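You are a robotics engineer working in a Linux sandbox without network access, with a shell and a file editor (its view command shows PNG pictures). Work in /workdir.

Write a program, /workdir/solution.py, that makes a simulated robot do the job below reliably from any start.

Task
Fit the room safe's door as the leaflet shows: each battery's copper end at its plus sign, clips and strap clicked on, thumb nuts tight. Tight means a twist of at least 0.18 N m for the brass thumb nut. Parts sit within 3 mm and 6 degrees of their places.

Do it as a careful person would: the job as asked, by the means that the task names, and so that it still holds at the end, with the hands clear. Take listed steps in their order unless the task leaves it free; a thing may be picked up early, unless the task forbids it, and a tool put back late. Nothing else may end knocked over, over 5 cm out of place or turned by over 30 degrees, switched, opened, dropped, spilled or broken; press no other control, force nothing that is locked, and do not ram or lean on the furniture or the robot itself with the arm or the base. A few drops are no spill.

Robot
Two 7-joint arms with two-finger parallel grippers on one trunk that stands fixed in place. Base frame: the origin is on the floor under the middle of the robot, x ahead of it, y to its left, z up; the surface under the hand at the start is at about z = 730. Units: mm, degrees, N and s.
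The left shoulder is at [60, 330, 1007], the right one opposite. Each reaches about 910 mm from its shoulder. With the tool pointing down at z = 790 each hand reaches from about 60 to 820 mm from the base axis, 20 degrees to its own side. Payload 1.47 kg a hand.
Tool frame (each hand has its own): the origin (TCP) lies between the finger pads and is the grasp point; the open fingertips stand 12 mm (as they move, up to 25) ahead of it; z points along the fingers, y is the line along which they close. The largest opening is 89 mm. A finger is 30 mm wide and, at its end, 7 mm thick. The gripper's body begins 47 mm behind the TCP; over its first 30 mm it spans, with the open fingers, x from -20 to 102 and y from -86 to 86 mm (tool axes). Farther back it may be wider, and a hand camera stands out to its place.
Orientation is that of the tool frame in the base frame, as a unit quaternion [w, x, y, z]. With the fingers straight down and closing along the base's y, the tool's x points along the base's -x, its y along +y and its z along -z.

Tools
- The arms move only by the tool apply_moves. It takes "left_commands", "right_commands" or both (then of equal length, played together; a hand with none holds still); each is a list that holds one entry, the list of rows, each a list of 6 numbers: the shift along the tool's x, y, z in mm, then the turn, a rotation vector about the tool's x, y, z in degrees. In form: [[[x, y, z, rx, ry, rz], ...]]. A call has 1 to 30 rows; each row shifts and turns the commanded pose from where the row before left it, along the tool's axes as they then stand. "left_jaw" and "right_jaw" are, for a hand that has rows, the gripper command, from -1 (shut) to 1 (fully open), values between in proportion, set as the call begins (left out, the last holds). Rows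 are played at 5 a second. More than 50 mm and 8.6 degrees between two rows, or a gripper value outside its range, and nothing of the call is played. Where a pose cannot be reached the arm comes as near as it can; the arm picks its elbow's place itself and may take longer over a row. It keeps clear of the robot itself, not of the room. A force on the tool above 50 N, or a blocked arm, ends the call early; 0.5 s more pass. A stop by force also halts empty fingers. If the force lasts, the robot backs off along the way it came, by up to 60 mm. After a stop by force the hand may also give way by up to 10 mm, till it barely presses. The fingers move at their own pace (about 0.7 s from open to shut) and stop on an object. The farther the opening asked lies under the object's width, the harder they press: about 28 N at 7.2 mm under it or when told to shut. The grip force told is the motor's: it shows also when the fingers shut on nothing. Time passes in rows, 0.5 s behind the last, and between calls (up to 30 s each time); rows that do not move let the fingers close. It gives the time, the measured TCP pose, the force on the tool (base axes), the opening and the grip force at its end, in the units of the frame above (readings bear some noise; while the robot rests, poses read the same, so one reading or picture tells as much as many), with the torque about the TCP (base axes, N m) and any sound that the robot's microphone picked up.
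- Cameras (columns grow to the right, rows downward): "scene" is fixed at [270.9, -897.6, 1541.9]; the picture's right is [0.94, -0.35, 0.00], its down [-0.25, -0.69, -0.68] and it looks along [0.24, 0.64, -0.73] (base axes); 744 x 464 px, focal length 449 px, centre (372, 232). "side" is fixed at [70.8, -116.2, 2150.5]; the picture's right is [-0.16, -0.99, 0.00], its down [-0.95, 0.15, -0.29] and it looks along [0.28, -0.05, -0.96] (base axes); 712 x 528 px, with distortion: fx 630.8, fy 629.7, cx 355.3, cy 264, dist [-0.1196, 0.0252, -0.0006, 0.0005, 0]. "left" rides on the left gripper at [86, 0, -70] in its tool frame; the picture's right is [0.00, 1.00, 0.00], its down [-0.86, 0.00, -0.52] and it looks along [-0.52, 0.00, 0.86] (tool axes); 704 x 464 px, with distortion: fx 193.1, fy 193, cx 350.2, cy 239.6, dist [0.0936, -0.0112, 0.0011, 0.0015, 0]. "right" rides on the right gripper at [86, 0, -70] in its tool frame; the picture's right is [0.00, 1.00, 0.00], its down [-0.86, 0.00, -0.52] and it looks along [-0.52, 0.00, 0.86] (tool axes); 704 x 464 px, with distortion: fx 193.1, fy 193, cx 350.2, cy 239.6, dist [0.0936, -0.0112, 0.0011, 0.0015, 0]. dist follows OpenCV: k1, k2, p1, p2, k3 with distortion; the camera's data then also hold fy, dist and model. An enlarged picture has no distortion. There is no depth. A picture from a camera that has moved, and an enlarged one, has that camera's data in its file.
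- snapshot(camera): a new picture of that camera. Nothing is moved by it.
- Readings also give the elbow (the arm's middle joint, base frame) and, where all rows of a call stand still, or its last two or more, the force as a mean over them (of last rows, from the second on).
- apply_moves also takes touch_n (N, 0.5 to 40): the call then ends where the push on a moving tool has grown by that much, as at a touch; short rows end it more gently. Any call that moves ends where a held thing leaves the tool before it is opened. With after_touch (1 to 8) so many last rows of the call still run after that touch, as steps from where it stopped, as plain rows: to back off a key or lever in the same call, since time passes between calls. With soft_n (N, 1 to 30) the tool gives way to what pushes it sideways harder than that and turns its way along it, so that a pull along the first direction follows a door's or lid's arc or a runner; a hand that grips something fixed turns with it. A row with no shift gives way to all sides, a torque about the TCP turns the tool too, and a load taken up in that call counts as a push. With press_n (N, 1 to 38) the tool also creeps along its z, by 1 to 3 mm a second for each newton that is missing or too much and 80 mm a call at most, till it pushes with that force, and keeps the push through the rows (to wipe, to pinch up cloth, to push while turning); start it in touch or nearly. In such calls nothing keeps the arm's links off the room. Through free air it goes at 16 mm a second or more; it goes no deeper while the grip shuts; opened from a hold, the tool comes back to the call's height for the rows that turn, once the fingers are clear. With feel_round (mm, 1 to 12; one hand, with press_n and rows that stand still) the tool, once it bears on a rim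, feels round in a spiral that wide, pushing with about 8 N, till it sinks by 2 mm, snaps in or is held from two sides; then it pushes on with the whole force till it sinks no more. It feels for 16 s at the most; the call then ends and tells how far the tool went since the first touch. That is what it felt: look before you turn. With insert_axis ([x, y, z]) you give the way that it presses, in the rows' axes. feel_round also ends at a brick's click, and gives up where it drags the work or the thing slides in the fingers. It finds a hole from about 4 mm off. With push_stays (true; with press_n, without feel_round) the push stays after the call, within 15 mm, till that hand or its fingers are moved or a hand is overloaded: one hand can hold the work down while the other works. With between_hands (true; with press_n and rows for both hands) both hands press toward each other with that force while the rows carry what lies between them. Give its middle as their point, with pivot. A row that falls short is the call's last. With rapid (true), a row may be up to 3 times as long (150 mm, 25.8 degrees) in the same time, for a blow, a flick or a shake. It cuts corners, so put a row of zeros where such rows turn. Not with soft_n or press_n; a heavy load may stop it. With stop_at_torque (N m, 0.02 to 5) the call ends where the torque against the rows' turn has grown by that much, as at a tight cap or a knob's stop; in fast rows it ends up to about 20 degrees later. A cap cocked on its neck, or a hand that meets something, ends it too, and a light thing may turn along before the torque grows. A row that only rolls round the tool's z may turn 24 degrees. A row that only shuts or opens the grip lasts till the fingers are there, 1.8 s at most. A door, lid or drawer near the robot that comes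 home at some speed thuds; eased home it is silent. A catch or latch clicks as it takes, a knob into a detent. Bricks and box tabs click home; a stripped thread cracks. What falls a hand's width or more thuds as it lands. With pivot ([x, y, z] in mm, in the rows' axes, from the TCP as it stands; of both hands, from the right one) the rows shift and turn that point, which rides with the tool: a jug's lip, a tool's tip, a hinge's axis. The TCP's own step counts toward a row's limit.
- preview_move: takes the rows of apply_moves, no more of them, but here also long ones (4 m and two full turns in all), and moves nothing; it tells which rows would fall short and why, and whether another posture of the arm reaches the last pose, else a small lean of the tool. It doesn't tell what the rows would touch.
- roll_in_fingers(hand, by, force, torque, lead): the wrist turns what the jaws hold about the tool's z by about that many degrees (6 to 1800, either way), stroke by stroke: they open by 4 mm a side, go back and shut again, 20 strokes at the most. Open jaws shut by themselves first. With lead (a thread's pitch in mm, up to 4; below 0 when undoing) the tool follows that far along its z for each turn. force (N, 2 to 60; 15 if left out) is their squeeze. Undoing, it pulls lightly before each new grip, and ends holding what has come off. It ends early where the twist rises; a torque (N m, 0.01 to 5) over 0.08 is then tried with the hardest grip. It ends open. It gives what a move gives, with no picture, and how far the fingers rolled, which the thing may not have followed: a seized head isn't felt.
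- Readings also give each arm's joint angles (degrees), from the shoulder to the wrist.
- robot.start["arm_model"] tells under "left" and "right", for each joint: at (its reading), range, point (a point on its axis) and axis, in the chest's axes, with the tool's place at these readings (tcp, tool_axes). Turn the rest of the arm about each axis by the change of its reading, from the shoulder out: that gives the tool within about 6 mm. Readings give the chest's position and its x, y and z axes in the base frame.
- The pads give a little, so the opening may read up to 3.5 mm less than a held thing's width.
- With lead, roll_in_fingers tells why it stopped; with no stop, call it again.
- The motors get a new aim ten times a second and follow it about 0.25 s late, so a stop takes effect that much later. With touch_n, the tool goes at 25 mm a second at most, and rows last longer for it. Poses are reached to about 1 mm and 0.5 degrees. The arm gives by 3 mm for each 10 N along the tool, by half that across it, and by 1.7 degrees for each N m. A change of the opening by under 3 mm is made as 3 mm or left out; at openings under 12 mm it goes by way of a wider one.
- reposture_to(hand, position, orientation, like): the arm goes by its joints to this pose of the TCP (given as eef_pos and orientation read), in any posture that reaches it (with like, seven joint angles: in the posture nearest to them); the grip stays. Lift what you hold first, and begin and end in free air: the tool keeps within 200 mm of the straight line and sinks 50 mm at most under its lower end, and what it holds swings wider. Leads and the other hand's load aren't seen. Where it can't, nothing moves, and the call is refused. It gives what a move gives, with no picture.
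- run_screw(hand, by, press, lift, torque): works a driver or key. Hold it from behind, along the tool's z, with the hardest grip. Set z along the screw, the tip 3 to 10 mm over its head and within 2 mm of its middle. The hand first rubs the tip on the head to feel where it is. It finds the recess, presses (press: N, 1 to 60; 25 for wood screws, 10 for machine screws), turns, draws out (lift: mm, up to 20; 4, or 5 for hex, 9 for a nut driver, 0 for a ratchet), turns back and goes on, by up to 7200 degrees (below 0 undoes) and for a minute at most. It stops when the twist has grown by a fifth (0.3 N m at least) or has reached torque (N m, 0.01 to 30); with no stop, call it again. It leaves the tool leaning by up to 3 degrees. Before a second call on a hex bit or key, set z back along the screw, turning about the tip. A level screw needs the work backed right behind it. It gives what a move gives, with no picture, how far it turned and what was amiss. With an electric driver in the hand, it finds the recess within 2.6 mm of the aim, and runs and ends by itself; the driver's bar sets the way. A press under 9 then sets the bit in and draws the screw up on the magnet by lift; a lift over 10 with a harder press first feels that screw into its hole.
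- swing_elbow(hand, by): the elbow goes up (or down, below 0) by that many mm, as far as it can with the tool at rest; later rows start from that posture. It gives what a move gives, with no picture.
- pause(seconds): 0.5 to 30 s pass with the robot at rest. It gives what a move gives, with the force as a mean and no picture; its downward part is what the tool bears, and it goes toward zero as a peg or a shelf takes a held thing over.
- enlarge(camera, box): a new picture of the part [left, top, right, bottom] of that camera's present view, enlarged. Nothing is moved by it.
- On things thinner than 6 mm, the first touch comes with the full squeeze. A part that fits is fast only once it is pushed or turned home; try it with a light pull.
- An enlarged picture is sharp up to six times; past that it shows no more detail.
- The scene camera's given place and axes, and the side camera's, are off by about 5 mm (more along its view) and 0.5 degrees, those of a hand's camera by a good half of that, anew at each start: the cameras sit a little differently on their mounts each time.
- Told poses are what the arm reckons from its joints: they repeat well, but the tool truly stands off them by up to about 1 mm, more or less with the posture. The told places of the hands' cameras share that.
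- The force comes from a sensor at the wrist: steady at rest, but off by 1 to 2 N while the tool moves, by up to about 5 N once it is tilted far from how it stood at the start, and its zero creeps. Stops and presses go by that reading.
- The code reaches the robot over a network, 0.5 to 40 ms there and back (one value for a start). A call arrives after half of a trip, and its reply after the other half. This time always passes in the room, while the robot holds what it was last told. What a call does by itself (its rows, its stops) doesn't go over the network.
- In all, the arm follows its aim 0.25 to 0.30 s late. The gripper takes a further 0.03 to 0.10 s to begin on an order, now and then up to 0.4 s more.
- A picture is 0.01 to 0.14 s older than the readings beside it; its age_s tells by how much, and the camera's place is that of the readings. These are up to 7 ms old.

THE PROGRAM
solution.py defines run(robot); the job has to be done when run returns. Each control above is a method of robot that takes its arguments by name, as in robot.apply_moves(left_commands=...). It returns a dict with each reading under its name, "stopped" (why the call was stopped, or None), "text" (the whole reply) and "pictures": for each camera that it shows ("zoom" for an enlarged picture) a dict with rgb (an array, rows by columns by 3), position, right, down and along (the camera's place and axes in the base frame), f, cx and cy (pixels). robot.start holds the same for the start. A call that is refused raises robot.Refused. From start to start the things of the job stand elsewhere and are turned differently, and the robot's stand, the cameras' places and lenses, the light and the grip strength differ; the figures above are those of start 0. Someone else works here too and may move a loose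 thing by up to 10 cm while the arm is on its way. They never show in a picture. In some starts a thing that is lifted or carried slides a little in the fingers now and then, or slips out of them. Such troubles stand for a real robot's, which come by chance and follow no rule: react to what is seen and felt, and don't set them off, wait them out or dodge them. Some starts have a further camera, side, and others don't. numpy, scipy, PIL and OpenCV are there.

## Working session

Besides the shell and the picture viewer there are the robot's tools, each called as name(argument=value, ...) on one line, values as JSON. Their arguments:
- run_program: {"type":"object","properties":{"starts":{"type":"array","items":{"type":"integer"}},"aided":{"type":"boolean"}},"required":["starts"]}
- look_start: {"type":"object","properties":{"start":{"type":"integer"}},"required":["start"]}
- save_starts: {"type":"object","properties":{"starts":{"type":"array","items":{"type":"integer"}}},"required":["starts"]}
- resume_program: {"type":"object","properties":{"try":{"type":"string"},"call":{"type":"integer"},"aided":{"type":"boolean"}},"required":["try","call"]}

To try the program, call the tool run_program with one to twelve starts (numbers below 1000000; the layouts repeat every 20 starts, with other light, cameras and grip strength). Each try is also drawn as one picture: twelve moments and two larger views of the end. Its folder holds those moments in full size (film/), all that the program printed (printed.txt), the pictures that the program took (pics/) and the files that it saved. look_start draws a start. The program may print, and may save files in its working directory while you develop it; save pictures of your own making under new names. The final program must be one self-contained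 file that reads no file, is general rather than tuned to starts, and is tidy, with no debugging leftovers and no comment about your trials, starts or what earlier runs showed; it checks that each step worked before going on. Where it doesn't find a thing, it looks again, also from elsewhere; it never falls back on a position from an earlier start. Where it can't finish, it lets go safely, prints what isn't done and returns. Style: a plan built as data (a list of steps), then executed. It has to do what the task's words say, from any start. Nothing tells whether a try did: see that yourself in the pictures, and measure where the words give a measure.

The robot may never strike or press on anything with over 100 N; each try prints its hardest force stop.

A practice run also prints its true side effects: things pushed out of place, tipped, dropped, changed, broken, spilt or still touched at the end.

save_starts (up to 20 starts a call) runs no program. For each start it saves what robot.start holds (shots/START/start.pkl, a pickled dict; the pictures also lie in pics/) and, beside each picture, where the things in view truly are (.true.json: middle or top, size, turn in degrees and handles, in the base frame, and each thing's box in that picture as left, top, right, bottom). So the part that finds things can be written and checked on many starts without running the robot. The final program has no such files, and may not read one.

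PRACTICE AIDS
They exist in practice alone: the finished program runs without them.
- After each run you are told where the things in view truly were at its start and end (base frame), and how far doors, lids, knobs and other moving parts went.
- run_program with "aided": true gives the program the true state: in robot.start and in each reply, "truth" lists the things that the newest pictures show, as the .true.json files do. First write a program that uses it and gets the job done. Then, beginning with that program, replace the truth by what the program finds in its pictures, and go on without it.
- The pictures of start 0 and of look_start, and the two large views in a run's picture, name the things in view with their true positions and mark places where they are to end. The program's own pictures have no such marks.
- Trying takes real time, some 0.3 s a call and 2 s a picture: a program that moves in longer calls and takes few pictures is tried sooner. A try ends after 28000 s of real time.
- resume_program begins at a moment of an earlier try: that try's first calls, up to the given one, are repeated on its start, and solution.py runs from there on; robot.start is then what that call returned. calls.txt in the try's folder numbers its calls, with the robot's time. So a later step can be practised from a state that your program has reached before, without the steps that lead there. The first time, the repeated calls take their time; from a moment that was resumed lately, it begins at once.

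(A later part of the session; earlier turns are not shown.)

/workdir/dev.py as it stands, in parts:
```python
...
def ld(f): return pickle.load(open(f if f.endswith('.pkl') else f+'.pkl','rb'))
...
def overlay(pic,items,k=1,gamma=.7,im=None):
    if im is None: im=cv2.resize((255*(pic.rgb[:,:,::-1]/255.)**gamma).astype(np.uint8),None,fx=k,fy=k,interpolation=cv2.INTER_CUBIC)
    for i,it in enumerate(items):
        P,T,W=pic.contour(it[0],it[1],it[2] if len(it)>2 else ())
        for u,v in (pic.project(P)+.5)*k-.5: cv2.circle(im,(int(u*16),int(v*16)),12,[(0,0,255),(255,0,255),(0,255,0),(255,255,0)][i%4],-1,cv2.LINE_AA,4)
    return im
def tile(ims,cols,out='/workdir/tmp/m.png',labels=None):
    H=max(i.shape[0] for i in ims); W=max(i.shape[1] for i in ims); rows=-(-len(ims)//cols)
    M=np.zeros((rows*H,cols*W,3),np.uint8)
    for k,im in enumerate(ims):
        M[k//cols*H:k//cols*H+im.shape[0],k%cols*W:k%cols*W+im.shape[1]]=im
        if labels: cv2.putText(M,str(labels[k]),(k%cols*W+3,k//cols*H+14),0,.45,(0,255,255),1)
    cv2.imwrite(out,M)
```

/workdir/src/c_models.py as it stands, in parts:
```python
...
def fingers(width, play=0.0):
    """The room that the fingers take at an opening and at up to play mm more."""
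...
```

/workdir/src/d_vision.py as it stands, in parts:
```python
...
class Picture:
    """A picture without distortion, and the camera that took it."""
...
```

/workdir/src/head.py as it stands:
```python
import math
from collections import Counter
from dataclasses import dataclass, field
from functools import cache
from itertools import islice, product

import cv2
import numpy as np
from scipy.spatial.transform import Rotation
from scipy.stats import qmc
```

run_program(starts=[5,13,14,15])

```text
start 5: the program ran to its end; ended at 122 s after 92 calls; force stops 0; side effects: none; picture: runs/009_start5/film.png
truly, at the start (base frame, mm): safe door middle [443.0, -283.0, 750.0], turned 106.0 degrees; locking bar middle [701.0, -540.0, 745.0], turned -20.0 degrees; locking bar middle [373.0, -558.0, 745.0], turned 73.0 degrees; yoke middle [473.0, -606.0, 738.0], turned 39.0 degrees; large gear middle [630.0, -257.0, 738.0], turned 1.0 degrees; small gear middle [735.0, 1.0, 738.0], turned -24.0 degrees; worm motor middle [397.0, 201.0, 740.0], turned -15.0 degrees; circuit board middle [546.0, 163.0, 739.0], turned -91.0 degrees; key barrel middle [421.0, -9.0, 743.0], turned 89.0 degrees; double-a battery middle [466.0, -75.0, 737.0], turned -180.0 degrees; double-a battery middle [504.0, 11.0, 743.0], turned -98.0 degrees; double-a battery middle [623.0, -117.0, 737.0], turned 13.0 degrees; double-a battery middle [633.0, 0.0, 737.0], turned -105.0 degrees; gear bridge middle [560.0, -578.0, 738.0], turned -1.0 degrees; guide clip middle [352.0, -652.0, 737.0], turned -149.0 degrees; guide clip middle [438.0, -707.0, 737.0], turned 136.0 degrees
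truly, at the end (base frame, mm): safe door middle [443.0, -283.0, 750.0], turned 106.0 degrees; locking bar middle [456.0, -155.0, 754.0], turned 106.0 degrees; locking bar middle [364.0, -182.0, 754.0], turned 105.0 degrees; yoke middle [473.0, -606.0, 738.0], turned 39.0 degrees; large gear middle [630.0, -257.0, 738.0], turned 1.0 degrees; small gear middle [735.0, 1.0, 738.0], turned -24.0 degrees; worm motor middle [397.0, 201.0, 740.0], turned -15.0 degrees; circuit board middle [546.0, 163.0, 739.0], turned -91.0 degrees; key barrel middle [421.0, -9.0, 743.0], turned 89.0 degrees; double-a battery middle [466.0, -75.0, 737.0], turned -180.0 degrees; double-a battery middle [504.0, 11.0, 743.0], turned -98.0 degrees; double-a battery middle [623.0, -117.0, 737.0], turned 13.0 degrees; double-a battery middle [633.0, 0.0, 737.0], turned -105.0 degrees; gear bridge middle [560.0, -578.0, 738.0], turned -1.0 degrees; guide clip middle [362.0, -172.0, 755.0], turned -74.0 degrees; guide clip middle [376.0, -716.0, 737.0], turned 142.0 degrees
gles: [-60.6, -35.0, 95.4, 150.7, 57.9, 42.6, 60.3]
right_elbow: [20.7, -153.8, 1244.0]
right joints allow a turn about the tool's z of: [120.0, -270.0]
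chest position: [-0.5, 0.1, 1006.9]
chest axes: [[1.0, 0.0, 0.0005], [0.0, 1.0, -0.0001], [-0.0005, 0.0001, 1.0]]
heard: snap
  door 0.77 [-0.07  0.19  0.15] [ 0.02  0.   -0.  ] 730.04
  seated 0.92 [0.01 0.01 2.15] [-0.2  1.5 -0. ]
STEP 3 clip 113.0 33
  see clip 0.83 [-1.8 -1.6 -0.1] [ 0.  -0.  -0.7]
  grip 33.6 14 24.1 0.0 [0.0, 0.5, -0.3] [-86.1, 40.3, 44.4, 111.4, -40.1, 45.0, 25.3]
Traceback (most recent call last):
  File "solution.py", line 1519, in run
    try: f.carry_out(s)
         ~~~~~~~~~~~^^^
  File "solution.py", line 1478, in carry_out
    self.take(arm, part, hold)
    ~~~~~~~~~^^^^^^^^^^^^^^^^^
  File "solution.py", line 1386, in take
    raise Trouble(f"the fingers didn't close on the {part.kind.name}")
<run_path>.Trouble: the fingers didn't close on the clip
FAILED Trouble("the fingers didn't close on the clip")

start 13: the program ran to its end; ended at 72 s after 46 calls; force stops 0; side effects: none; picture: runs/009_start13/film.png
truly, at the start (base frame, mm): safe door middle [508.0, -244.0, 750.0], turned -170.0 degrees; locking bar middle [365.0, -443.0, 745.0], turned 49.0 degrees; locking bar middle [418.0, -661.0, 745.0], turned 40.0 degrees; yoke middle [599.0, -609.0, 738.0], turned 135.0 degrees; large gear middle [414.0, 59.0, 738.0], turned 102.0 degrees; small gear middle [409.0, 222.0, 738.0], turned 128.0 degrees; worm motor middle [492.0, -43.0, 740.0], turned -103.0 degrees; circuit board middle [476.0, 151.0, 739.0], turned -4.0 degrees; key barrel middle [416.0, 138.0, 743.0], turned -163.0 degrees; double-a battery middle [583.0, -75.0, 737.0], turned 89.0 degrees; double-a battery middle [526.0, 59.0, 743.0], turned -88.0 degrees; double-a battery middle [716.0, 45.0, 737.0], turned -31.0 degrees; double-a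 battery middle [697.0, 102.0, 737.0], turned 176.0 degrees; gear bridge middle [509.0, -500.0, 738.0], turned 77.0 degrees; guide clip middle [339.0, -644.0, 737.0], turned 157.0 degrees; guide clip middle [360.0, -571.0, 737.0], turned -94.0 degrees
truly, at the end (base frame, mm): safe door middle [508.0, -244.0, 750.0], turned -170.0 degrees; locking bar middle [399.0, -312.0, 754.0], turned -170.0 degrees; locking bar middle [418.0, -661.0, 745.0], turned 40.0 degrees; yoke middle [599.0, -609.0, 738.0], turned 135.0 degrees; large gear middle [414.0, 59.0, 738.0], turned 102.0 degrees; small gear middle [409.0, 222.0, 738.0], turned 128.0 degrees; worm motor middle [492.0, -43.0, 740.0], turned -103.0 degrees; circuit board middle [476.0, 151.0, 739.0], turned -4.0 degrees; key barrel middle [416.0, 138.0, 743.0], turned -163.0 degrees; double-a battery middle [583.0, -75.0, 737.0], turned 89.0 degrees; double-a battery middle [526.0, 59.0, 743.0], turned -88.0 degrees; double-a battery middle [716.0, 45.0, 737.0], turned -31.0 degrees; double-a battery middle [697.0, 102.0, 737.0], turned 176.0 degrees; gear bridge middle [509.0, -500.0, 738.0], turned 77.0 degrees; guide clip middle [339.0, -644.0, 737.0], turned 157.0 degrees; guide clip middle [360.0, -571.0, 737.0], turned -94.0 degrees
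 [-0.05  0.37 -0.27]
  load 0.64 0.66 [-0.01  0.01  0.01] [-0.02 -0.01  0.02] 18.0
  door 0.79 [ 0.21  0.23 -0.19] [-0.01 -0.02  0.01] 729.16
  line 0.83 [0.65 0.44 0.48] [ 0.1  -0.3   0.08]
  load 0.63 0.64 [-0.01 -0.01  0.  ] [-0.02  0.   -0.02] 18.0
  door 0.79 [-0.45 -0.06  0.08] [ 0.   -0.01 -0.04] 729.24
  line 0.45 [-0.44  0.   -0.76] [-0.01  0.39  0.08]
  down [ 0.75 -0.08  0.59] [0.0, -0.2, -2.1] stopped in row 11 (right hand): the force on the tool changed by as much as was asked; the commanded pose now lies on the row's line, as far along as the tool got
  door 0.79 [ 0.52 -0.04  0.07] [-0.01 -0.01  0.01] 729.32
  seated 0.62 [ 0.   -0.26  0.58] [-0.8 -0.3 -0.2]
STEP 1 locking bar 71.9 19
Traceback (most recent call last):
  File "solution.py", line 1519, in run
    try: f.carry_out(s)
         ~~~~~~~~~~~^^^
  File "solution.py", line 1468, in carry_out
    part = parts[0]
           ~~~~~^^^
IndexError: list index out of range
FAILED IndexError('list index out of range')

start 14: the program ran to its end; ended at 143 s after 109 calls; force stops 0; side effects: safe yoke is still touched; picture: runs/009_start14/film.png
truly, at the start (base frame, mm): safe door middle [464.0, -267.0, 750.0], turned -91.0 degrees; locking bar middle [309.0, -513.0, 745.0], turned -107.0 degrees; locking bar middle [533.0, -698.0, 745.0], turned -30.0 degrees; yoke middle [382.0, -521.0, 738.0], turned 15.0 degrees; large gear middle [313.0, -183.0, 738.0], turned -46.0 degrees; small gear middle [348.0, 185.0, 738.0], turned 86.0 degrees; worm motor middle [347.0, 125.0, 740.0], turned 30.0 degrees; circuit board middle [502.0, 194.0, 739.0], turned -50.0 degrees; key barrel middle [566.0, -64.0, 743.0], turned 178.0 degrees; double-a battery middle [385.0, 19.0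, 743.0], turned -92.0 degrees; double-a battery middle [437.0, -65.0, 737.0], turned -158.0 degrees; double-a battery middle [492.0, 69.0, 737.0], turned 0.0 degrees; double-a battery middle [624.0, 20.0, 737.0], turned 118.0 degrees; gear bridge middle [492.0, -539.0, 738.0], turned 137.0 degrees; guide clip middle [427.0, -718.0, 737.0], turned -24.0 degrees; guide clip middle [418.0, -658.0, 737.0], turned -10.0 degrees
truly, at the end (base frame, mm): safe door middle [464.0, -268.0, 750.0], turned -91.0 degrees; locking bar middle [510.0, -389.0, 754.0], turned -91.0 degrees; locking bar middle [414.0, -387.0, 754.0], turned -91.0 degrees; yoke middle [476.0, -346.0, 778.0], turned 89.0 degrees; large gear middle [313.0, -183.0, 738.0], turned -46.0 degrees; small gear middle [348.0, 185.0, 738.0], turned 86.0 degrees; worm motor middle [347.0, 125.0, 740.0], turned 30.0 degrees; circuit board middle [502.0, 194.0, 739.0], turned -50.0 degrees; key barrel middle [566.0, -64.0, 743.0], turned 178.0 degrees; double-a battery middle [385.0, 19.0, 743.0], turned -92.0 degrees; double-a battery middle [437.0, -65.0, 737.0], turned -158.0 degrees; double-a battery middle [492.0, 69.0, 737.0], turned 0.0 degrees; double-a battery middle [624.0, 20.0, 737.0], turned 118.0 degrees; gear bridge middle [492.0, -539.0, 738.0], turned 137.0 degrees; guide clip middle [414.0, -396.0, 755.0], turned 89.0 degrees; guide clip middle [510.0, -398.0, 755.0], turned 89.0 degrees
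  0.3]
  grip 12.3 14 14.0 23.5 [-0.4, -0.1, -0.4] [-28.2, 7.7, -2.3, 148.8, 0.3, 23.6, 44.0]
  held 0.69 vs plan [-0.03  1.21  0.37] [-0.  -0.2  0.2] moved [-0.15 -0.07 -0.27]
Traceback (most recent call last):
  File "solution.py", line 1519, in run
    try: f.carry_out(s)
         ~~~~~~~~~~~^^^
  File "solution.py", line 1479, in carry_out
    self.insert(step, seat)
    ~~~~~~~~~~~^^^^^^^^^^^^
  File "solution.py", line 1438, in insert
    self.travel(arm, raised(bench.door.frame @ seat, height) @ inverse(arm.held))
    ~~~~~~~~~~~^^^^^^^^^^^^^^^^^^^^^^^^^^^^^^^^^^^^^^^^^^^^^^^^^^^^^^^^^^^^^^^^^^
  File "solution.py", line 1371, in travel
    arm.go(*self.planner.route(arm, goal), **options)
    ~~~~~~^^^^^^^^^^^^^^^^^^^^^^^^^^^^^^^^^^^^^^^^^^^
  File "solution.py", line 968, in go
    raise Trouble(f"the {self.name} arm fell short ({stopped or 'out of reach'})")
<run_path>.Trouble: the right arm fell short (out of reach)
FAILED Trouble('the right arm fell short (out of reach)')

start 15: the program ran to its end; ended at 80 s after 53 calls; force stops 0; side effects: none; picture: runs/009_start15/film.png
truly, at the start (base frame, mm): safe door middle [450.0, -260.0, 750.0], turned -78.0 degrees; locking bar middle [623.0, -329.0, 745.0], turned 112.0 degrees; locking bar middle [670.0, -603.0, 745.0], turned 100.0 degrees; yoke middle [426.0, -719.0, 738.0], turned 129.0 degrees; large gear middle [494.0, 163.0, 738.0], turned 112.0 degrees; small gear middle [462.0, 74.0, 738.0], turned 145.0 degrees; worm motor middle [382.0, 49.0, 740.0], turned -45.0 degrees; circuit board middle [748.0, 88.0, 739.0], turned 89.0 degrees; key barrel middle [427.0, 175.0, 743.0], turned -18.0 degrees; double-a battery middle [516.0, -61.0, 737.0], turned -9.0 degrees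; double-a battery middle [566.0, 56.0, 737.0], turned -1.0 degrees; double-a battery middle [708.0, 1.0, 737.0], turned -33.0 degrees; double-a battery middle [633.0, -130.0, 737.0], turned -8.0 degrees; gear bridge middle [434.0, -534.0, 738.0], turned -84.0 degrees; guide clip middle [361.0, -628.0, 737.0], turned 9.0 degrees; guide clip middle [555.0, -544.0, 737.0], turned 73.0 degrees
truly, at the end (base frame, mm): safe door middle [450.0, -260.0, 750.0], turned -78.0 degrees; locking bar middle [523.0, -367.0, 754.0], turned -77.0 degrees; locking bar middle [703.0, -602.0, 739.0], turned 100.0 degrees; yoke middle [426.0, -719.0, 738.0], turned 129.0 degrees; large gear middle [494.0, 163.0, 738.0], turned 112.0 degrees; small gear middle [462.0, 74.0, 738.0], turned 145.0 degrees; worm motor middle [382.0, 49.0, 740.0], turned -45.0 degrees; circuit board middle [748.0, 88.0, 739.0], turned 89.0 degrees; key barrel middle [427.0, 175.0, 743.0], turned -18.0 degrees; double-a battery middle [516.0, -61.0, 737.0], turned -9.0 degrees; double-a battery middle [566.0, 56.0, 737.0], turned -1.0 degrees; double-a battery middle [708.0, 1.0, 737.0], turned -33.0 degrees; double-a battery middle [633.0, -130.0, 737.0], turned -8.0 degrees; gear bridge middle [434.0, -534.0, 738.0], turned -84.0 degrees; guide clip middle [361.0, -628.0, 737.0], turned 9.0 degrees; guide clip middle [555.0, -544.0, 737.0], turned 73.0 degrees
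back (most recent call last):
  File "solution.py", line 1519, in run
    try: f.carry_out(s)
         ~~~~~~~~~~~^^^
  File "solution.py", line 1479, in carry_out
    self.insert(step, seat)
    ~~~~~~~~~~~^^^^^^^^^^^^
  File "solution.py", line 1438, in insert
    self.travel(arm, raised(bench.door.frame @ seat, height) @ inverse(arm.held))
    ~~~~~~~~~~~^^^^^^^^^^^^^^^^^^^^^^^^^^^^^^^^^^^^^^^^^^^^^^^^^^^^^^^^^^^^^^^^^^
  File "solution.py", line 1371, in travel
    arm.go(*self.planner.route(arm, goal), **options)
    ~~~~~~^^^^^^^^^^^^^^^^^^^^^^^^^^^^^^^^^^^^^^^^^^^
  File "solution.py", line 968, in go
    raise Trouble(f"the {self.name} arm fell short ({stopped or 'out of reach'})")
<run_path>.Trouble: the right arm fell short (stopped in row 4 (right hand): the held thing left the tool; the commanded pose is now the measured one)
FAILED Trouble('the right arm fell short (stopped in row 4 (right hand): the held thing left the tool; the commanded pose is now the measured one)')
```

```bash
cd /workdir; for s in 5 13 14 15; do echo "== $s"; grep -v '^$' runs/009_start$s/printed.txt | cut -c1-330 | head -70; done
```

```text
== 5
survey [('door', array([ 439., -277.]), 0.71), ('leaflet', array([ 698., -253.]), 0.81), ('battery rack', array([519.,   7.]), 0.7), ('strap', array([649., 126.]), 0.97), ('battery', array([ 620., -118.]), 0.88), ('yoke', array([ 470., -606.]), 0.86), ('circuit board', array([547., 164.]), 0.84), ('battery', array([630.,  -1.]),
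  door 0.81 [-1.07 -1.57 -0.27] [0.03 0.   0.  ] 729.69
  plus -33 [-0.01  0.87]
  plus -11 [ 0.75 -0.01]
  plus 11 [-0.02  0.82]
  plus 33 [0.86 0.  ]
STEP 0 locking bar 49.7 11
  see locking bar 0.45 [ 0.9 -3.5 -0.1] [-0.   0.  -0.1]
  grip 18 14 17.9 28.4 [-0.1, 0.8, 1.7] [-68.2, 12.3, 25.6, 143.0, -11.6, 26.6, 74.1]
  held 0.49 vs plan [ 1.18 -0.44 -1.18] [-0.2  0.2 -0.4] moved [-0.06  0.23  0.05]
  load 0.51 0.56 [0.01 0.61 0.2 ] [ 0.02 -0.24  0.72] 17.9
  door 0.79 [ 0.09 -0.78  0.15] [-0.03 -0.01  0.03] 729.84
  line 2.83 [-0.8   2.2   0.48] [ 0.09 -0.02  0.53]
  load 0.57 0.59 [-0.    0.09  0.04] [ 0.02 -0.09  0.09] 17.9
  door 0.79 [ 0.34 -0.06 -0.54] [ 0.02 -0.01  0.05] 729.3
  line 0.89 [-0.73  0.14  0.44] [-0.05 -0.29  0.17]
  load 0.56 0.58 [ 0.02 -0.03  0.03] [ 0.01 -0.05 -0.03] 17.9
  door 0.79 [0.07 0.1  0.57] [-0.02  0.02 -0.02] 729.87
  line 0.78 [ 0.55 -0.33 -0.24] [-0.01 -0.32  0.21]
  load 0.55 0.56 [ 0.   -0.01  0.  ] [ 0.01 -0.03 -0.01] 17.9
  door 0.78 [ 0.07 -0.09 -0.21] [-0.   -0.02 -0.02] 729.66
  line 0.64 [-0.27 -0.26 -0.41] [ 0.19  0.24 -0.31]
  load 0.56 0.57 [-0.01  0.01 -0.02] [ 0.02 -0.02  0.  ] 17.9
  door 0.77 [-0.14  0.19  0.01] [-0.   -0.   -0.03] 729.67
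  line 0.88 [0.81 0.01 0.25] [ 0.03 -0.1   0.26]
  down [-0.56 -0.21  0.7 ] [-0.1, 0.3, -2.4] stopped in row 11 (right hand): the force on the tool changed by as much as was asked; the commanded pose now lies on the row's line, as far along as the tool got
  door 0.73 [-0.02 -0.37  0.16] [-0.01 -0.   -0.01] 729.83
  seated 0.63 [-0.06  0.61 -0.34] [ 1.  -0.5 -0.3]
STEP 1 locking bar 70.0 19
  see locking bar 0.54 [ 1.7 -0.3  0.1] [0.  0.  0.7]
  grip 18 14 17.9 28.2 [-0.2, -0.1, -0.2] [-45.3, 54.4, 38.6, 81.5, -37.3, 56.9, 22.1]
  held 0.59 vs plan [-0.19  0.27 -1.97] [0.1 0.3 0.2] moved [0.27 1.8  0.01]
  load 0.44 0.53 [-0.44 -0.83 -1.71] [-0.44  2.13 -0.57] 17.9
  door 0.73 [-1.53  0.69  0.09] [0.03 0.14 0.03] 729.92
  line 2.5 [ 1.2  -1.14 -1.62] [-0.56  2.24 -0.38]
  load 0.64 0.64 [-0.01 -0.04  0.03] [-0.03 -0.01 -0.03] 17.9
  door 0.79 [ 0.34 -0.17  0.25] [0.03 0.09 0.01] 730.17
  line 1.03 [-0.97  0.22  0.43] [-0.24  0.11  0.09]
  load 0.62 0.63 [0.02 0.02 0.01] [-0.03 -0.02 -0.01] 17.9
  door 0.79 [-0.27 -0.24 -0.04] [0.02 0.05 0.02] 730.13
  line 0.43 [ 0.01  0.37 -0.43] [0.22 0.   0.06]
  load 0.62 0.63 [-0.01  0.02  0.01] [-0.02 -0.01  0.01] 17.9
  door 0.79 [ 0.01 -0.12  0.07] [0.01 0.03 0.  ] 730.2
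  line 1.4 [ 0.97 -0.52  0.3 ] [-0.03 -0.39 -0.47]
  load 0.65 0.63 [ 0.02 -0.05  0.01] [-0.02 -0.02 -0.03] 17.9
  door 0.79 [ 0.19 -0.    0.28] [ 0.02  0.04 -0.  ] 730.47
  line 0.81 [-0.42  0.58 -0.36] [-0.05 -0.18  0.06]
  down [-0.25 -0.54  0.  ] [0.0, 0.4, -2.4] stopped in row 11 (right hand): the force on the tool changed by as much as was asked; the commanded pose now lies on the row's line, as far along as the tool got
  door 0.76 [-0.49  0.16 -0.18] [ 0. -0. -0.] 730.3
  seated 0.61 [-0.53  0.82  1.02] [ 0.6 -0.8  0.5]
STEP 2 clip 89.8 27
  see clip 0.84 [ 2.4 -1.7 -0.1] [-0.  -0.   1.3]
  grip 33.6 14 33.6 26.4 [-0.1, 0.4, 0.1] [-165.4, -34.0, 119.4, 132.8, 48.9, 40.2, 66.6]
  held 0.75 vs plan [ 0.3   0.28 -0.63] [-0.1 -0.3  0.4] moved [-0.02 -0.4   0.11]
  load 0.64 0.82 [ 1.4  -0.11  1.06] [ -0.28 -14.38  -0.21] 33.6
  door 0.76 [ 1.31 -0.43 -0.18] [-0.04 -0.02  0.08] 730.12
  line 3.6 [0.46 0.37 0.92] [ -0.03 -14.41  -0.32]
  load 0.79 0.87 [-0.8  -0.16 -1.88] [ 0.15 14.77  0.14] 33.6
  door 0.74 [ 0.56  0.42 -0.5 ] [ 0.02  0.01 -0.12] 729.62
  line 2.8 [-2.35 -0.76 -1.61] [-0.12 15.14  0.23]
  load 0.74 0.19 [ 0.   -0.03 -0.02] [0.   0.04 0.  ] 33.6
  door 0.77 [-0.31 -0.42  0.27] [-0.    0.    0.06] 729.89
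  line 0.27 [0.27 0.01 0.16] [-0.08 -0.11 -0.  ]
  down [ 0.93 -0.42  3.09] [-0.7, 0.4, 0.9] stopped in row 8 (right hand): the force on the tool changed by as much as was asked; the commanded pose now lies on the row's line, as far along as the tool got
  push [ 0.94 -0.12 -3.91] [-9.0, -2.1, 24.1] None time: 108.8
left_eef_pos: [359.6, 480.1, 1077.0]
left_orientation: [0.0, 0.976, 0.217, 0.0]
left_contact_force: [0.3, 0.1, 0.3]
left_wrist_torque: [-0.02, 0.05, 0.0]
left_width: 88.8
== 13
survey [('door', array([ 499., -244.]), 0.67), ('leaflet', array([ 701., -215.]), 0.81), ('battery rack', array([536.,  58.]), 0.68), ('strap', array([591., 207.]), 0.98), ('battery', array([579., -75.]), 0.86), ('battery', array([715.,  43.]), 0.85), ('gear bridge', array([ 506., -500.]), 0.85), ('thumb nut', array([ 720., -474
  door 0.76 [-2.15  0.51 -0.97] [-0.   -0.03 -0.01] 728.83
  plus -33 [0.01 0.79]
  plus -11 [0.77 0.01]
  plus 11 [0.01 0.82]
  plus 33 [0.84 0.01]
STEP 0 locking bar 49.6 11
  see locking bar 0.5 [ 2.8 -4.  -0. ] [-0. -0. -1.]
  grip 18 14 18.0 26.5 [-0.1, 0.3, 0.4] [-73.1, -2.3, 47.7, 160.3, 4.6, 21.5, 101.2]
  held 0.55 vs plan [-0.2  -0.95 -1.01] [-0.2 -0.1 -1. ] moved [ 0.07  1.57 -0.04]
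  load 0.57 0.64 [0.36 0.65 0.09] [-0.37 -0.63  0.87] 18.0
  door 0.78 [-0.2   0.34  0.65] [-0.06 -0.01  0.06] 729.48
  line 1.06 [0.16 0.22 0.42] [-0.4  -0.49  0.77]
  load 0.64 0.65 [-0.    0.01  0.02] [-0.03 -0.01  0.05] 18.0
  door 0.79 [-0.05 -0.2  -0.13] [-0.03 -0.03  0.03] 729.35
  line 0.75 [ 0.61  0.21 -0.51] [ 0.06 -0.31  0.23]
  load 0.64 0.65 [-0.   -0.02 -0.  ] [-0.03 -0.   -0.01] 18.0
  door 0.77 [-0.16  0.11 -0.  ] [-0.01 -0.02 -0.01] 729.35
  line 0.96 [-0.86 -0.16  0.27] [-0.05  0.37 -0.27]
  load 0.64 0.66 [-0.01  0.01  0.01] [-0.02 -0.01  0.02] 18.0
  door 0.79 [ 0.21  0.23 -0.19] [-0.01 -0.02  0.01] 729.16
  line 0.83 [0.65 0.44 0.48] [ 0.1  -0.3   0.08]
  load 0.63 0.64 [-0.01 -0.01  0.  ] [-0.02  0.   -0.02] 18.0
  door 0.79 [-0.45 -0.06  0.08] [ 0.   -0.01 -0.04] 729.24
  line 0.45 [-0.44  0.   -0.76] [-0.01  0.39  0.08]
  down [ 0.75 -0.08  0.59] [0.0, -0.2, -2.1] stopped in row 11 (right hand): the force on the tool changed by as much as was asked; the commanded pose now lies on the row's line, as far along as the tool got
  door 0.79 [ 0.52 -0.04  0.07] [-0.01 -0.01  0.01] 729.32
  seated 0.62 [ 0.   -0.26  0.58] [-0.8 -0.3 -0.2]
STEP 1 locking bar 71.9 19
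Traceback (most recent call last):
  File "solution.py", line 1519, in run
    try: f.carry_out(s)
         ~~~~~~~~~~~^^^
  File "solution.py", line 1468, in carry_out
    part = parts[0]
           ~~~~~^^^
IndexError: list index out of range
FAILED IndexError('list index out of range')
== 14
survey [('door', array([ 465., -274.]), 0.68), ('leaflet', array([ 644., -246.]), 0.83), ('battery rack', array([435.,  15.]), 0.68), ('strap', array([503.,  92.]), 0.96), ('clip', array([ 426., -719.]), 0.91), ('yoke', array([ 381., -522.]), 0.91), ('gear bridge', array([ 491., -540.]), 0.89), ('circuit board', array([500., 192
  door 0.79 [-0.7  -0.62 -1.08] [0.02 0.04 0.09] 728.86
  plus -33 [0.04 0.82]
  plus -11 [0.87 0.03]
  plus 11 [0.03 0.79]
  plus 33 [0.84 0.03]
STEP 0 locking bar 50.8 11
  see locking bar 0.59 [ 0.1 -0.7 -0.1] [0.  0.  0.8]
  grip 18 14 18.1 24.2 [-0.6, 0.6, 0.6] [-39.0, -4.0, 9.8, 163.6, 2.0, 20.5, -105.1]
  held 0.54 vs plan [1.13 0.58 0.15] [ 0.2 -0.   0.6] moved [-0.24 -0.97 -0.1 ]
  load 0.58 0.6 [-0.03  0.   -0.07] [ 0.06  0.   -0.02] 18.1
  door 0.83 [1.   0.74 0.28] [ 0.03  0.03 -0.01] 729.15
  line 0.17 [0.16 0.01 0.23] [ 0.18 -0.19  0.05]
  down [ 0.33 -0.16  0.89] [-3.1, -0.2, 6.6] None
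  door 0.78 [0.11 0.06 0.08] [ 0.03  0.03 -0.02] 729.23
  seated 0.62 [0.32 0.47 1.02] [ 1.6  0.  -0.2]
STEP 1 locking bar 66.4 15
  see locking bar 0.58 [-1.4  1.7 -0.2] [ 0.  -0.   0.9]
  grip 18 14 18.1 24.2 [-0.6, 0.0, 0.8] [-34.6, 34.0, -4.2, 105.9, 3.9, 40.1, -11.8]
  held 0.55 vs plan [-0.69  0.4  -0.22] [-0.1  0.1  0.4] moved [ 0.14 -0.11  0.04]
  load 0.56 0.6 [-0.04 -0.63 -0.01] [-0.04 -0.01 -0.58] 18.1
  door 0.78 [-2.17 -0.41 -0.34] [-0.09  0.02 -0.18] 728.89
  line 2.43 [2.25 0.13 0.52] [ 0.09  0.18 -0.49]
  load 0.57 0.6 [-0.   -0.11  0.05] [-0.05 -0.03 -0.08] 18.1
  door 0.79 [-0.31 -0.27  0.1 ] [-0.02 -0.03  0.22] 728.99
  line 0.58 [ 0.22 -0.23  0.67] [-0.29 -0.09 -0.32]
  load 0.59 0.67 [ 0.05  0.1  -1.27] [ 0.05  0.14 -0.1 ] 18.1
  door 0.8 [ 0.35  0.01 -0.04] [-0.03 -0.02  0.02] 728.95
  line 0.64 [-0.03  0.53 -1.21] [ 0.19 -0.13  0.11]
  load 0.65 0.64 [0.01 0.05 0.03] [ 0.02 -0.01  0.02] 18.1
  door 0.8 [ 0.03 -0.2  -0.26] [-0.03 -0.02 -0.  ] 728.69
  line 0.74 [ 0.68 -0.2   0.01] [ 0.22 -0.13  0.07]
  load 0.67 0.67 [0.01 0.   0.02] [ 0.02 -0.01 -0.02] 18.1
  door 0.81 [-0.04  0.27  0.05] [-0.   -0.01  0.02] 728.74
  line 0.56 [-0.45  0.29 -0.12] [-0.14  0.34  0.05]
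  down [-0.25 -0.5  -0.02] [-0.4, 0.0, -2.0] stopped in row 11 (right hand): the force on the tool changed by as much as was asked; the commanded pose now lies on the row's line, as far along as the tool got
  door 0.79 [-0.08  0.34  0.61] [ 0.03  0.02 -0.06] 729.35
  seated 0.6 [-0.19 -0.71  0.09] [-1.5  0.  -0. ]
STEP 2 clip 86.6 23
  see clip 0.76 [-0.8  0.1 -0.4] [ 0.  -0.  -0.2]
  grip 33.6 14 33.6 22.4 [-0.2, 0.1, -0.1] [-30.5, 23.7, -11.7, 124.9, 8.6, 32.1, -38.8]
  held 0.62 vs plan [ 0.97  0.28 -0.69] [-0.2 -0.  -0. ] moved [ 0.27 -0.23 -0.06]
  load 0.71 0.87 [ 0.94 -0.28 -1.21] [-0.01  3.32  0.27] 33.6
  door 0.79 [ 1.27 -0.26 -0.34] [-0.03 -0.01  0.07] 729.01
  line 1.12 [-0.76  0.65 -0.47] [0.1 3.1 0.4]
  load 0.89 0.89 [ 0.02 -0.02 -0.01] [-0.    0.02  0.01] 33.6
  door 0.78 [-0.61  0.39 -0.19] [ 0.03  0.01 -0.08] 728.82
  line 0.59 [0.54 0.07 0.72] [-0.12 -0.04  0.12]
  load 0.89 0.89 [ 0.01 -0.   -0.01] [-0.    0.01  0.01] 33.6
  door 0.8 [ 0.69 -0.22  0.37] [-0.01  0.01  0.04] 729.19
  line 0.32 [-0.11 -0.27 -0.94] [-0.16 -0.04  0.1 ]
  load 0.9 0.9 [ 0.01 -0.   -0.01] [0.   0.01 0.01] 33.6
  door 0.8 [-0.16  0.05 -0.09] [ 0.01  0.01 -0.04] 729.1
  line 0.39 [-0.28 -0.21  0.15] [-0.13 -0.03  0.13]
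  load 0.9 0.9 [ 0.02  0.   -0.01] [0.   0.01 0.01] 33.6
  door 0.82 [0.09 0.2  0.14] [ 0.04  0.02 -0.05] 729.24
  line 0.68 [-0.53 -0.22 -0.01] [ 0.13  0.33 -0.33]
  down [ 1.78 -0.4   3.13] [-1.1, -0.7, 1.6] stopped in row 8 (right hand): the force on the tool changed by as much as was asked; the commanded pose now lies on the row's line, as far along as the tool got
  push [ 1.57 -0.59 -2.06] [-11.5, 0.2, 22.3] None time: 103.6
left_eef_pos: [360.7, 479.2, 1076.8]
left_orientation: [0.001, 0.976, 0.216, 0.001]
left_contact_force: [-0.6, 0.4, 0.1]
left_wrist_torque: [-0.06, -0.08, -0.01]
left_width: 88.8
left_grip_force: 0.1
left_joint angles: [11.8, -32.8, -28.1, 124.7, -14.7, 84.9, 13.8]
left_elbow: [-52.1, 378.8, 1278.0]
right_eef_pos: [510.1, -395.0, 778.0]
right_orientation: [0.024, 0.713, 0.7, -0.021]
right_contact_force: [-1.1, -0.7, 1.6]
== 15
survey [('door', array([ 449., -265.]), 0.66), ('leaflet', array([ 701., -265.]), 0.82), ('battery rack', array([567.,   2.]), 0.73), ('strap', array([596., 112.]), 0.98), ('thumb nut', array([ 610., -619.]), 0.91), ('battery', array([707.,   0.]), 0.89), ('circuit board', array([746.,  87.]), np.float32(0.87)), ('gear bridge', 
  door 0.79 [-0.52  0.81 -1.02] [ 0.02 -0.    0.13] 728.86
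  plus -33 [0.   0.84]
  plus -11 [0.8 0. ]
  plus 11 [-0.01  0.76]
  plus 33 [ 0.8  -0.01]
STEP 0 locking bar 47.4 11
  see locking bar 0.46 [ 1.6 -2.7 -0. ] [ 0.  0. -0.]
  grip 18 14 18.0 25.8 [0.3, -0.4, 0.2] [-25.1, 39.1, 24.9, 101.7, -22.2, 44.1, 78.5]
  held 0.52 vs plan [-0.67 -0.15  0.78] [-0.   0.3 -0. ] moved [-0.11  0.   -0.13]
  load 0.52 0.53 [-0.04 -0.16 -0.08] [-0.04 -0.   -0.14] 18.0
  door 0.82 [ 1.48  0.1  -0.72] [0.04 0.   0.05] 728.14
  line 1.52 [-1.05 -0.76 -0.2 ] [-0.19  0.04 -0.34]
  load 0.55 0.48 [ 0.   -0.01 -0.03] [-0.03 -0.01 -0.05] 18.0
  door 0.81 [0.97 0.74 0.09] [ 0.02  0.01 -0.07] 728.23
  line 1.15 [-1.06  0.19 -0.41] [ 0.18 -0.08  0.19]
  load 0.54 0.5 [ 0.01 -0.02 -0.04] [-0.03  0.    0.  ] 18.0
  door 0.82 [-0.44 -0.63 -0.32] [ 0.   -0.01  0.07] 727.92
  line 0.37 [ 0.23 -0.11  0.48] [ 0.13 -0.03  0.15]
  load 0.52 0.54 [ 0.01  0.01 -0.01] [-0.02 -0.    0.01] 18.0
  door 0.81 [-0.01  0.1   0.06] [ 0.01  0.01 -0.  ] 727.98
  line 0.78 [ 0.48 -0.17 -0.84] [-0.35  0.41 -0.36]
  load 0.54 0.49 [ 0.03 -0.07 -0.03] [-0.03  0.   -0.05] 18.0
  door 0.81 [-0.04  0.01  0.12] [-0.01  0.   -0.  ] 728.1
  line 0.54 [-0.4   0.04  0.18] [-0.23 -0.23  0.12]
  down [ 0.62 -0.18  1.52] [-0.4, -0.2, -2.5] stopped in row 11 (right hand): the force on the tool changed by as much as was asked; the commanded pose now lies on the row's line, as far along as the tool got
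  door 0.78 [ 0.37 -0.02 -0.16] [0.   0.   0.01] 727.94
  seated 0.62 [0.46 1.08 1.27] [1.5 0.2 0.5]
STEP 1 locking bar 69.1 19
  see locking bar 0.5 [ 4.8 -2.8 -0.1] [-0.   0.  -0.4]
  grip 18 14 18.0 27.7 [0.0, -0.1, 0.2] [-36.1, 60.2, 16.9, 61.0, -16.4, 60.9, 60.3]
  held 0.52 vs plan [-0.61 -0.17  1.11] [ 0.2  0.3 -0.1] moved [-0.21  0.94 -0.06]
Traceback (most recent call last):
  File "solution.py", line 1519, in run
    try: f.carry_out(s)
         ~~~~~~~~~~~^^^
  File "solution.py", line 1479, in carry_out
    self.insert(step, seat)
    ~~~~~~~~~~~^^^^^^^^^^^^
  File "solution.py", line 1438, in insert
    self.travel(arm, raised(bench.door.frame @ seat, height) @ inverse(arm.held))
    ~~~~~~~~~~~^^^^^^^^^^^^^^^^^^^^^^^^^^^^^^^^^^^^^^^^^^^^^^^^^^^^^^^^^^^^^^^^^^
  File "solution.py", line 1371, in travel
    arm.go(*self.planner.route(arm, goal), **options)
    ~~~~~~^^^^^^^^^^^^^^^^^^^^^^^^^^^^^^^^^^^^^^^^^^^
  File "solution.py", line 968, in go
    raise Trouble(f"the {self.name} arm fell short ({stopped or 'out of reach'})")
<run_path>.Trouble: the right arm fell short (stopped in row 4 (right hand): the held thing left the tool; the commanded pose is now the measured one)
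FAILED Trouble('the right arm fell short (stopped in row 4 (right hand): the held thing left the tool; the commanded pose is now the measured one)')
```

View /workdir/runs/009_start15/film.png

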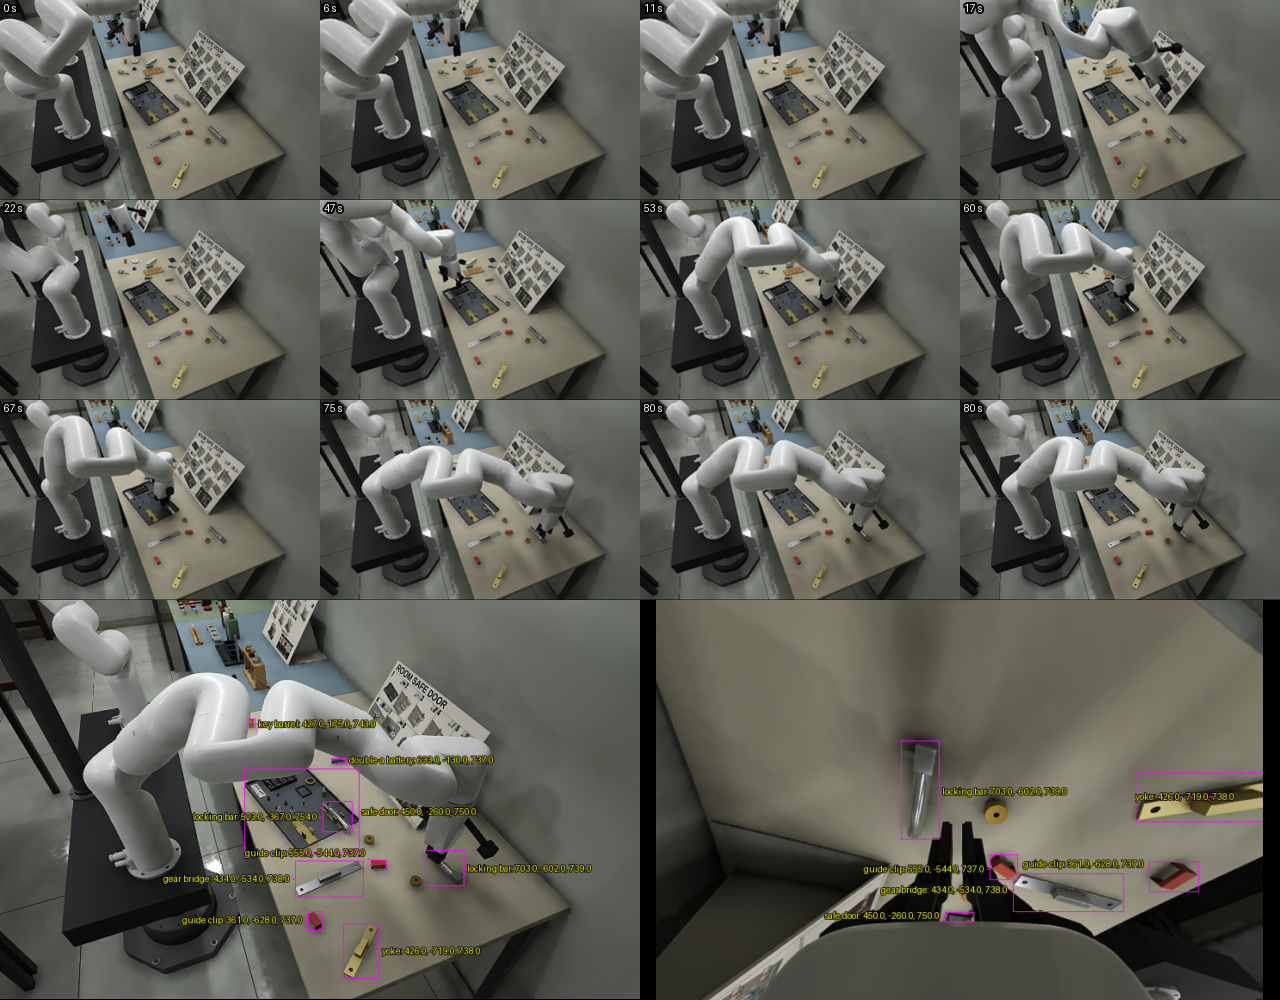

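```bash
cd /workdir && tail -12 runs/009_start15/calls.txt | cut -c1-500; grep -v '^$' runs/009_start14/printed.txt | cut -c1-250 | tail -n +70 | grep -v '^left_\|^chest' | head -70; tail -5 runs/009_start14/calls.txt | cut -c1-1500
```

```text
42 64.0 s apply_moves
43 67.0 s apply_moves
44 68.0 s apply_moves
45 69.1 s apply_moves
46 69.1 s enlarge
47 74.6 s apply_moves
48 74.6 s enlarge
49 75.6 s apply_moves
50 77.3 s apply_moves
51 78.5 s apply_moves
52 78.5 s enlarge
53 79.9 s apply_moves
right_contact_force: [-1.1, -0.7, 1.6]
right_wrist_torque: [0.0, -0.02, 0.01]
right_width: 33.6
right_grip_force: 22.5
right_joint angles: [-13.6, 15.9, 6.1, 132.4, -10.0, 31.4, -88.1]
right_elbow: [188.0, -355.0, 1273.9]
right joints allow a turn about the tool's z of: [310.0, -120.0]
stopped in row 8 (right hand): the force on the tool changed by as much as was asked; the commanded pose now lies on the row's line, as far along as the tool gottime: 105.5
right_eef_pos: [510.0, -394.7, 772.8]
right_orientation: [0.024, 0.713, 0.7, -0.023]
right_contact_force: [-11.5, 0.2, 22.3]
right_wrist_torque: [-0.04, 0.35, -0.01]
right_width: 33.6
right_grip_force: 22.7
right_joint angles: [-13.3, 16.9, 5.9, 132.1, -10.6, 31.0, -87.4]
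right_elbow: [192.9, -355.9, 1271.9]
right joints allow a turn about the tool's z of: [310.0, -120.0]
heard: snap
  door 0.85 [0.32 0.34 0.03] [ 0.02  0.   -0.02] 729.27
  seated 0.88 [ 0.06 -0.02  2.57] [0.2 1.1 0.1]
STEP 3 clip 108.3 31
  see clip 0.76 [-0.4 -1.  -0.4] [ 0.  -0.   0.2]
  grip 33.6 14 34.0 21.2 [0.0, -0.5, 0.5] [-31.9, 31.3, -15.3, 113.3, 13.3, 37.1, -31.6]
  held 0.64 vs plan [-0.49  0.29  2.1 ] [ 0.1  0.  -0.6] moved [ 0.69  0.76 -0.18]
  load 0.72 0.87 [ 2.26 -0.14  0.18] [  0.01 -14.95  -0.07] 34.0
  door 0.86 [-0.35 -1.65 -0.44] [-0.05  0.02  0.19] 728.82
  line 3.56 [ 0.83  1.18 -0.36] [ -0.15 -14.74  -0.47]
  load 0.86 0.87 [-0.09 -0.03 -0.05] [-0.02 -0.03  0.02] 34.0
  door 0.79 [ 0.77  0.89 -0.52] [-0.01  0.   -0.01] 728.3
  line 0.6 [0.58 0.01 0.12] [ 0.21 -0.02  0.06]
  load 0.85 0.88 [-0. -0. -0.] [-0.02 -0.01  0.03] 34.0
  door 0.81 [-0.06 -0.21 -0.17] [-0.02  0.    0.04] 728.13
  line 0.44 [ 0.42 -0.02  0.2 ] [ 0.19 -0.13  0.04]
  load 0.85 0.87 [ 0.   -0.02 -0.01] [-0.02 -0.01  0.03] 34.0
  door 0.81 [ 0.17  0.14 -0.01] [-0.03  0.01  0.01] 728.12
  line 0.94 [-0.41  0.79  0.51] [-0.18  0.19  0.05]
  load 0.86 0.87 [0.01 0.01 0.01] [-0.01 -0.02 -0.01] 34.0
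  door 0.84 [ 0.16  0.12 -0.07] [-0.02  0.    0.01] 728.05
  line 1.15 [-0.57 -0.85 -0.03] [-0.18  0.15  0.04]
  down [-1.28 -0.1   6.26] [-1.3, 0.8, 2.7] stopped in row 7 (right hand): the force on the tool changed by as much as was asked; the commanded pose now lies on the row's line, as far along as the tool got
  push [ 1.09 -0.15 -1.56] [-7.2, -1.1, 18.4] None time: 126.0
right_eef_pos: [413.9, -400.5, 775.3]
right_orientation: [-0.091, 0.702, 0.7, 0.097]
right_contact_force: [-1.3, 0.8, 2.7]
right_wrist_torque: [-0.01, -0.07, -0.02]
right_width: 34.0
right_grip_force: 21.6
right_joint angles: [-18.8, 5.4, 2.0, 147.2, 26.5, 34.4, -129.6]
right_elbow: [136.0, -353.9, 1294.1]
right joints allow a turn about the tool's z of: [300.0, -40.0]
stopped in row 7 (right hand): the force on the tool changed by as much as was asked; the commanded pose now lies on the row's line, as far along as the tool gottime: 128.0
right_eef_pos: [413.8, -403.0, 767.2]
right_orientation: [-0.093, 0.702, 0.699, 0.099]
right_contact_force: [-7.2, -1.1, 18.4]
right_wrist_torque: [0.22, 0.22, 0.0]
right_width: 33.6
right_grip_force: 21.8
right_joint angles: [-19.1, 7.2, 1.9, 146.7, 27.5, 33.6, -130.9]
right_elbow: [143.9, -357.1, 1291.2]
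right joints allow a turn about the tool's z of: [310.0, -40.0]
heard: snap
  door 0.65 [ 1.92  2.17 -0.14] [ 0.04 -0.   -0.19] 727.89
  seated 0.47 [2.33 1.47 1.67] [-0.2  1.   0.1]
STEP 4 yoke 130.8 39
  see yoke 0.66 [ 1.5  1.7 -0.3] [-0.   0.   0.3]
  grip 12.3 14 14.0 23.5 [-0.4, -0.1, -0.4] [-28.2, 7.7, -2.3, 148.8, 0.3, 23.6, 44.0]
  held 0.69 vs plan [-0.03  1.21  0.37] [-0.  -0.2  0.2] moved [-0.15 -0.07 -0.27]
Traceback (most recent call last):
  File "solution.py", line 1519, in run
    try: f.carry_out(s)
105 136.9 s apply_moves
106 138.7 s apply_moves
107 139.6 s apply_moves
108 139.7 s enlarge
109 142.7 s apply_moves
```

```bash
cd /workdir && cat >> dev.py <<'EOF'
KN={k.name:k for k in list(globals().values()) if isinstance(k,Kind)}
def getpic(run,n,screens=True):
    d=ld(f'{run}/p{n}.pkl'); d['rgb']=cv2.imdecode(d['jpg'],-1)
    if d.get('bgr'): d['rgb']=d['rgb'][:,:,::-1].copy()
    p=Picture(d,d['mount'],[fingers(round(d['width']))] if screens else []); p.w=d['width']; p.n=n; return p
def show(run,sel,cols=2,k=1,raw=False):
    L=ld(f'{run}/log.pkl'); ims=[]; lab=[]
    for i in sel:
        e=L[i]; p=getpic(run,e['n']); im=overlay(p,[] if raw else [(KN[e['kind']].shape,e['frame'])]); ims.append(cv2.resize(im,None,fx=k,fy=k,interpolation=cv2.INTER_AREA)); lab.append(f"{i} {e['tag']} {e['kind']} p{e['n']}")
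    tile(ims,cols,labels=lab)
EOF
cat > t8.py <<'EOF'
from dev import *
L=ld('runs/009_start14/log.pkl')
print([(i,e['tag'],e['kind'][:4],e['n']) for i,e in enumerate(L) if e['tag']!='door'])
idx=[i for i,e in enumerate(L) if e['tag']!='door']
show('runs/009_start14',[0,1,2,4],2)
EOF
python t8.py
```

```text
[(0, 'see', 'lock', 12), (1, 'held', 'lock', 13), (2, 'load', 'lock', 14), (4, 'seated', 'lock', 15), (5, 'see', 'lock', 16), (6, 'held', 'lock', 17), (7, 'load', 'lock', 18), (9, 'load', 'lock', 19), (11, 'load', 'lock', 20), (13, 'load', 'lock', 21), (15, 'load', 'lock', 22), (17, 'seated', 'lock', 23), (18, 'see', 'clip', 24), (19, 'held', 'clip', 25), (20, 'load', 'clip', 26), (22, 'load', 'clip', 27), (24, 'load', 'clip', 28), (26, 'load', 'clip', 29), (28, 'load', 'clip', 30), (30, 'seated', 'clip', 31), (31, 'see', 'clip', 32), (32, 'held', 'clip', 33), (33, 'load', 'clip', 34), (35, 'load', 'clip', 35), (37, 'load', 'clip', 36), (39, 'load', 'clip', 37), (41, 'load', 'clip', 38), (43, 'seated', 'clip', 39), (44, 'see', 'yoke', 40), (45, 'held', 'yoke', 41)]
```

View /workdir/tmp/m.png

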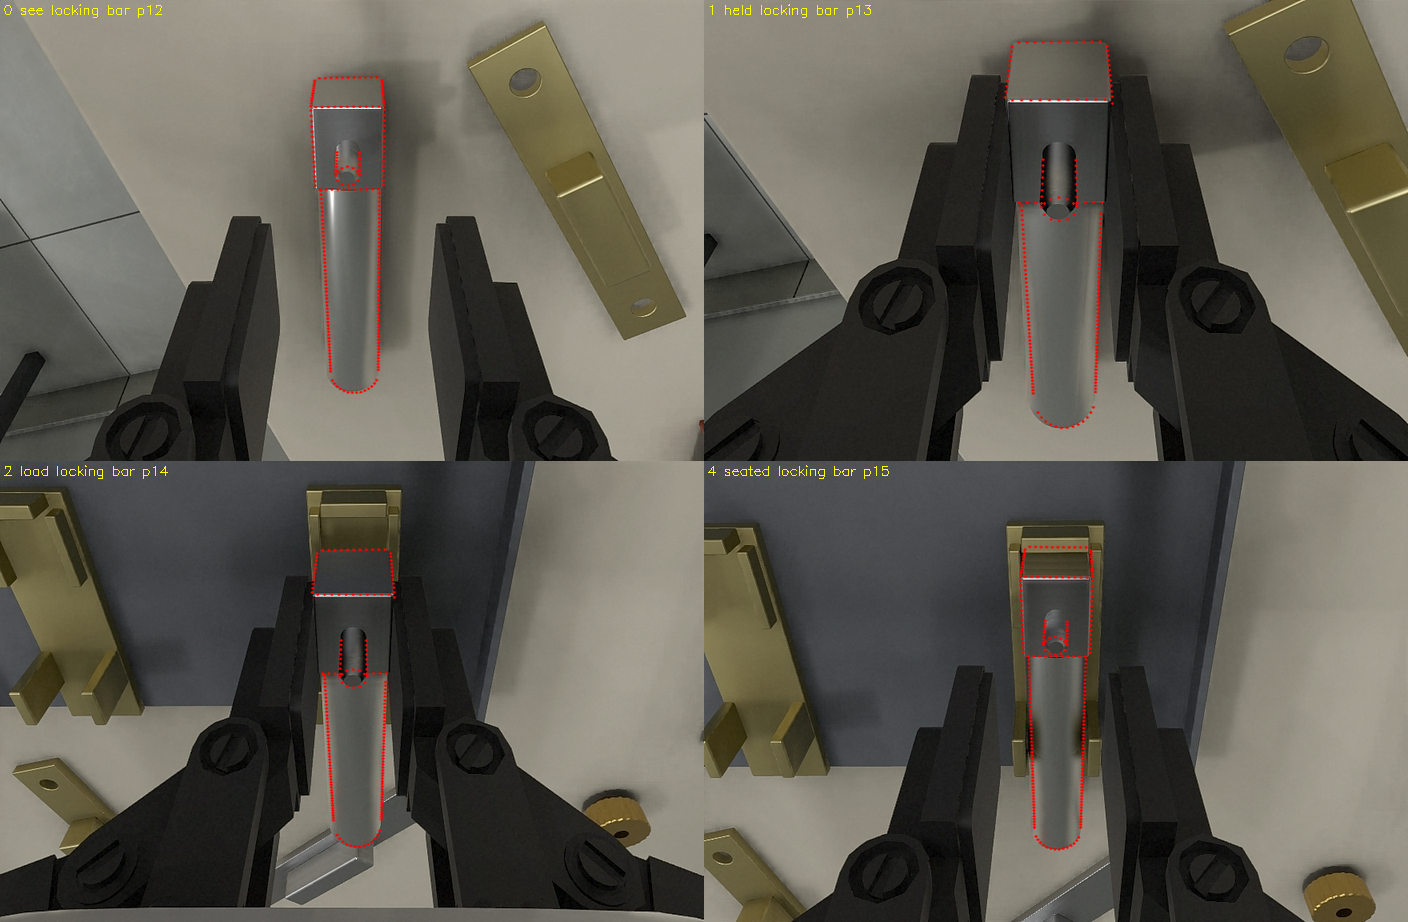

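```bash
cd /workdir && python -c "
from dev import *
show('runs/009_start14',[18,19,22,30,33,43],2,0.9)"
```

```text
(no output)
```

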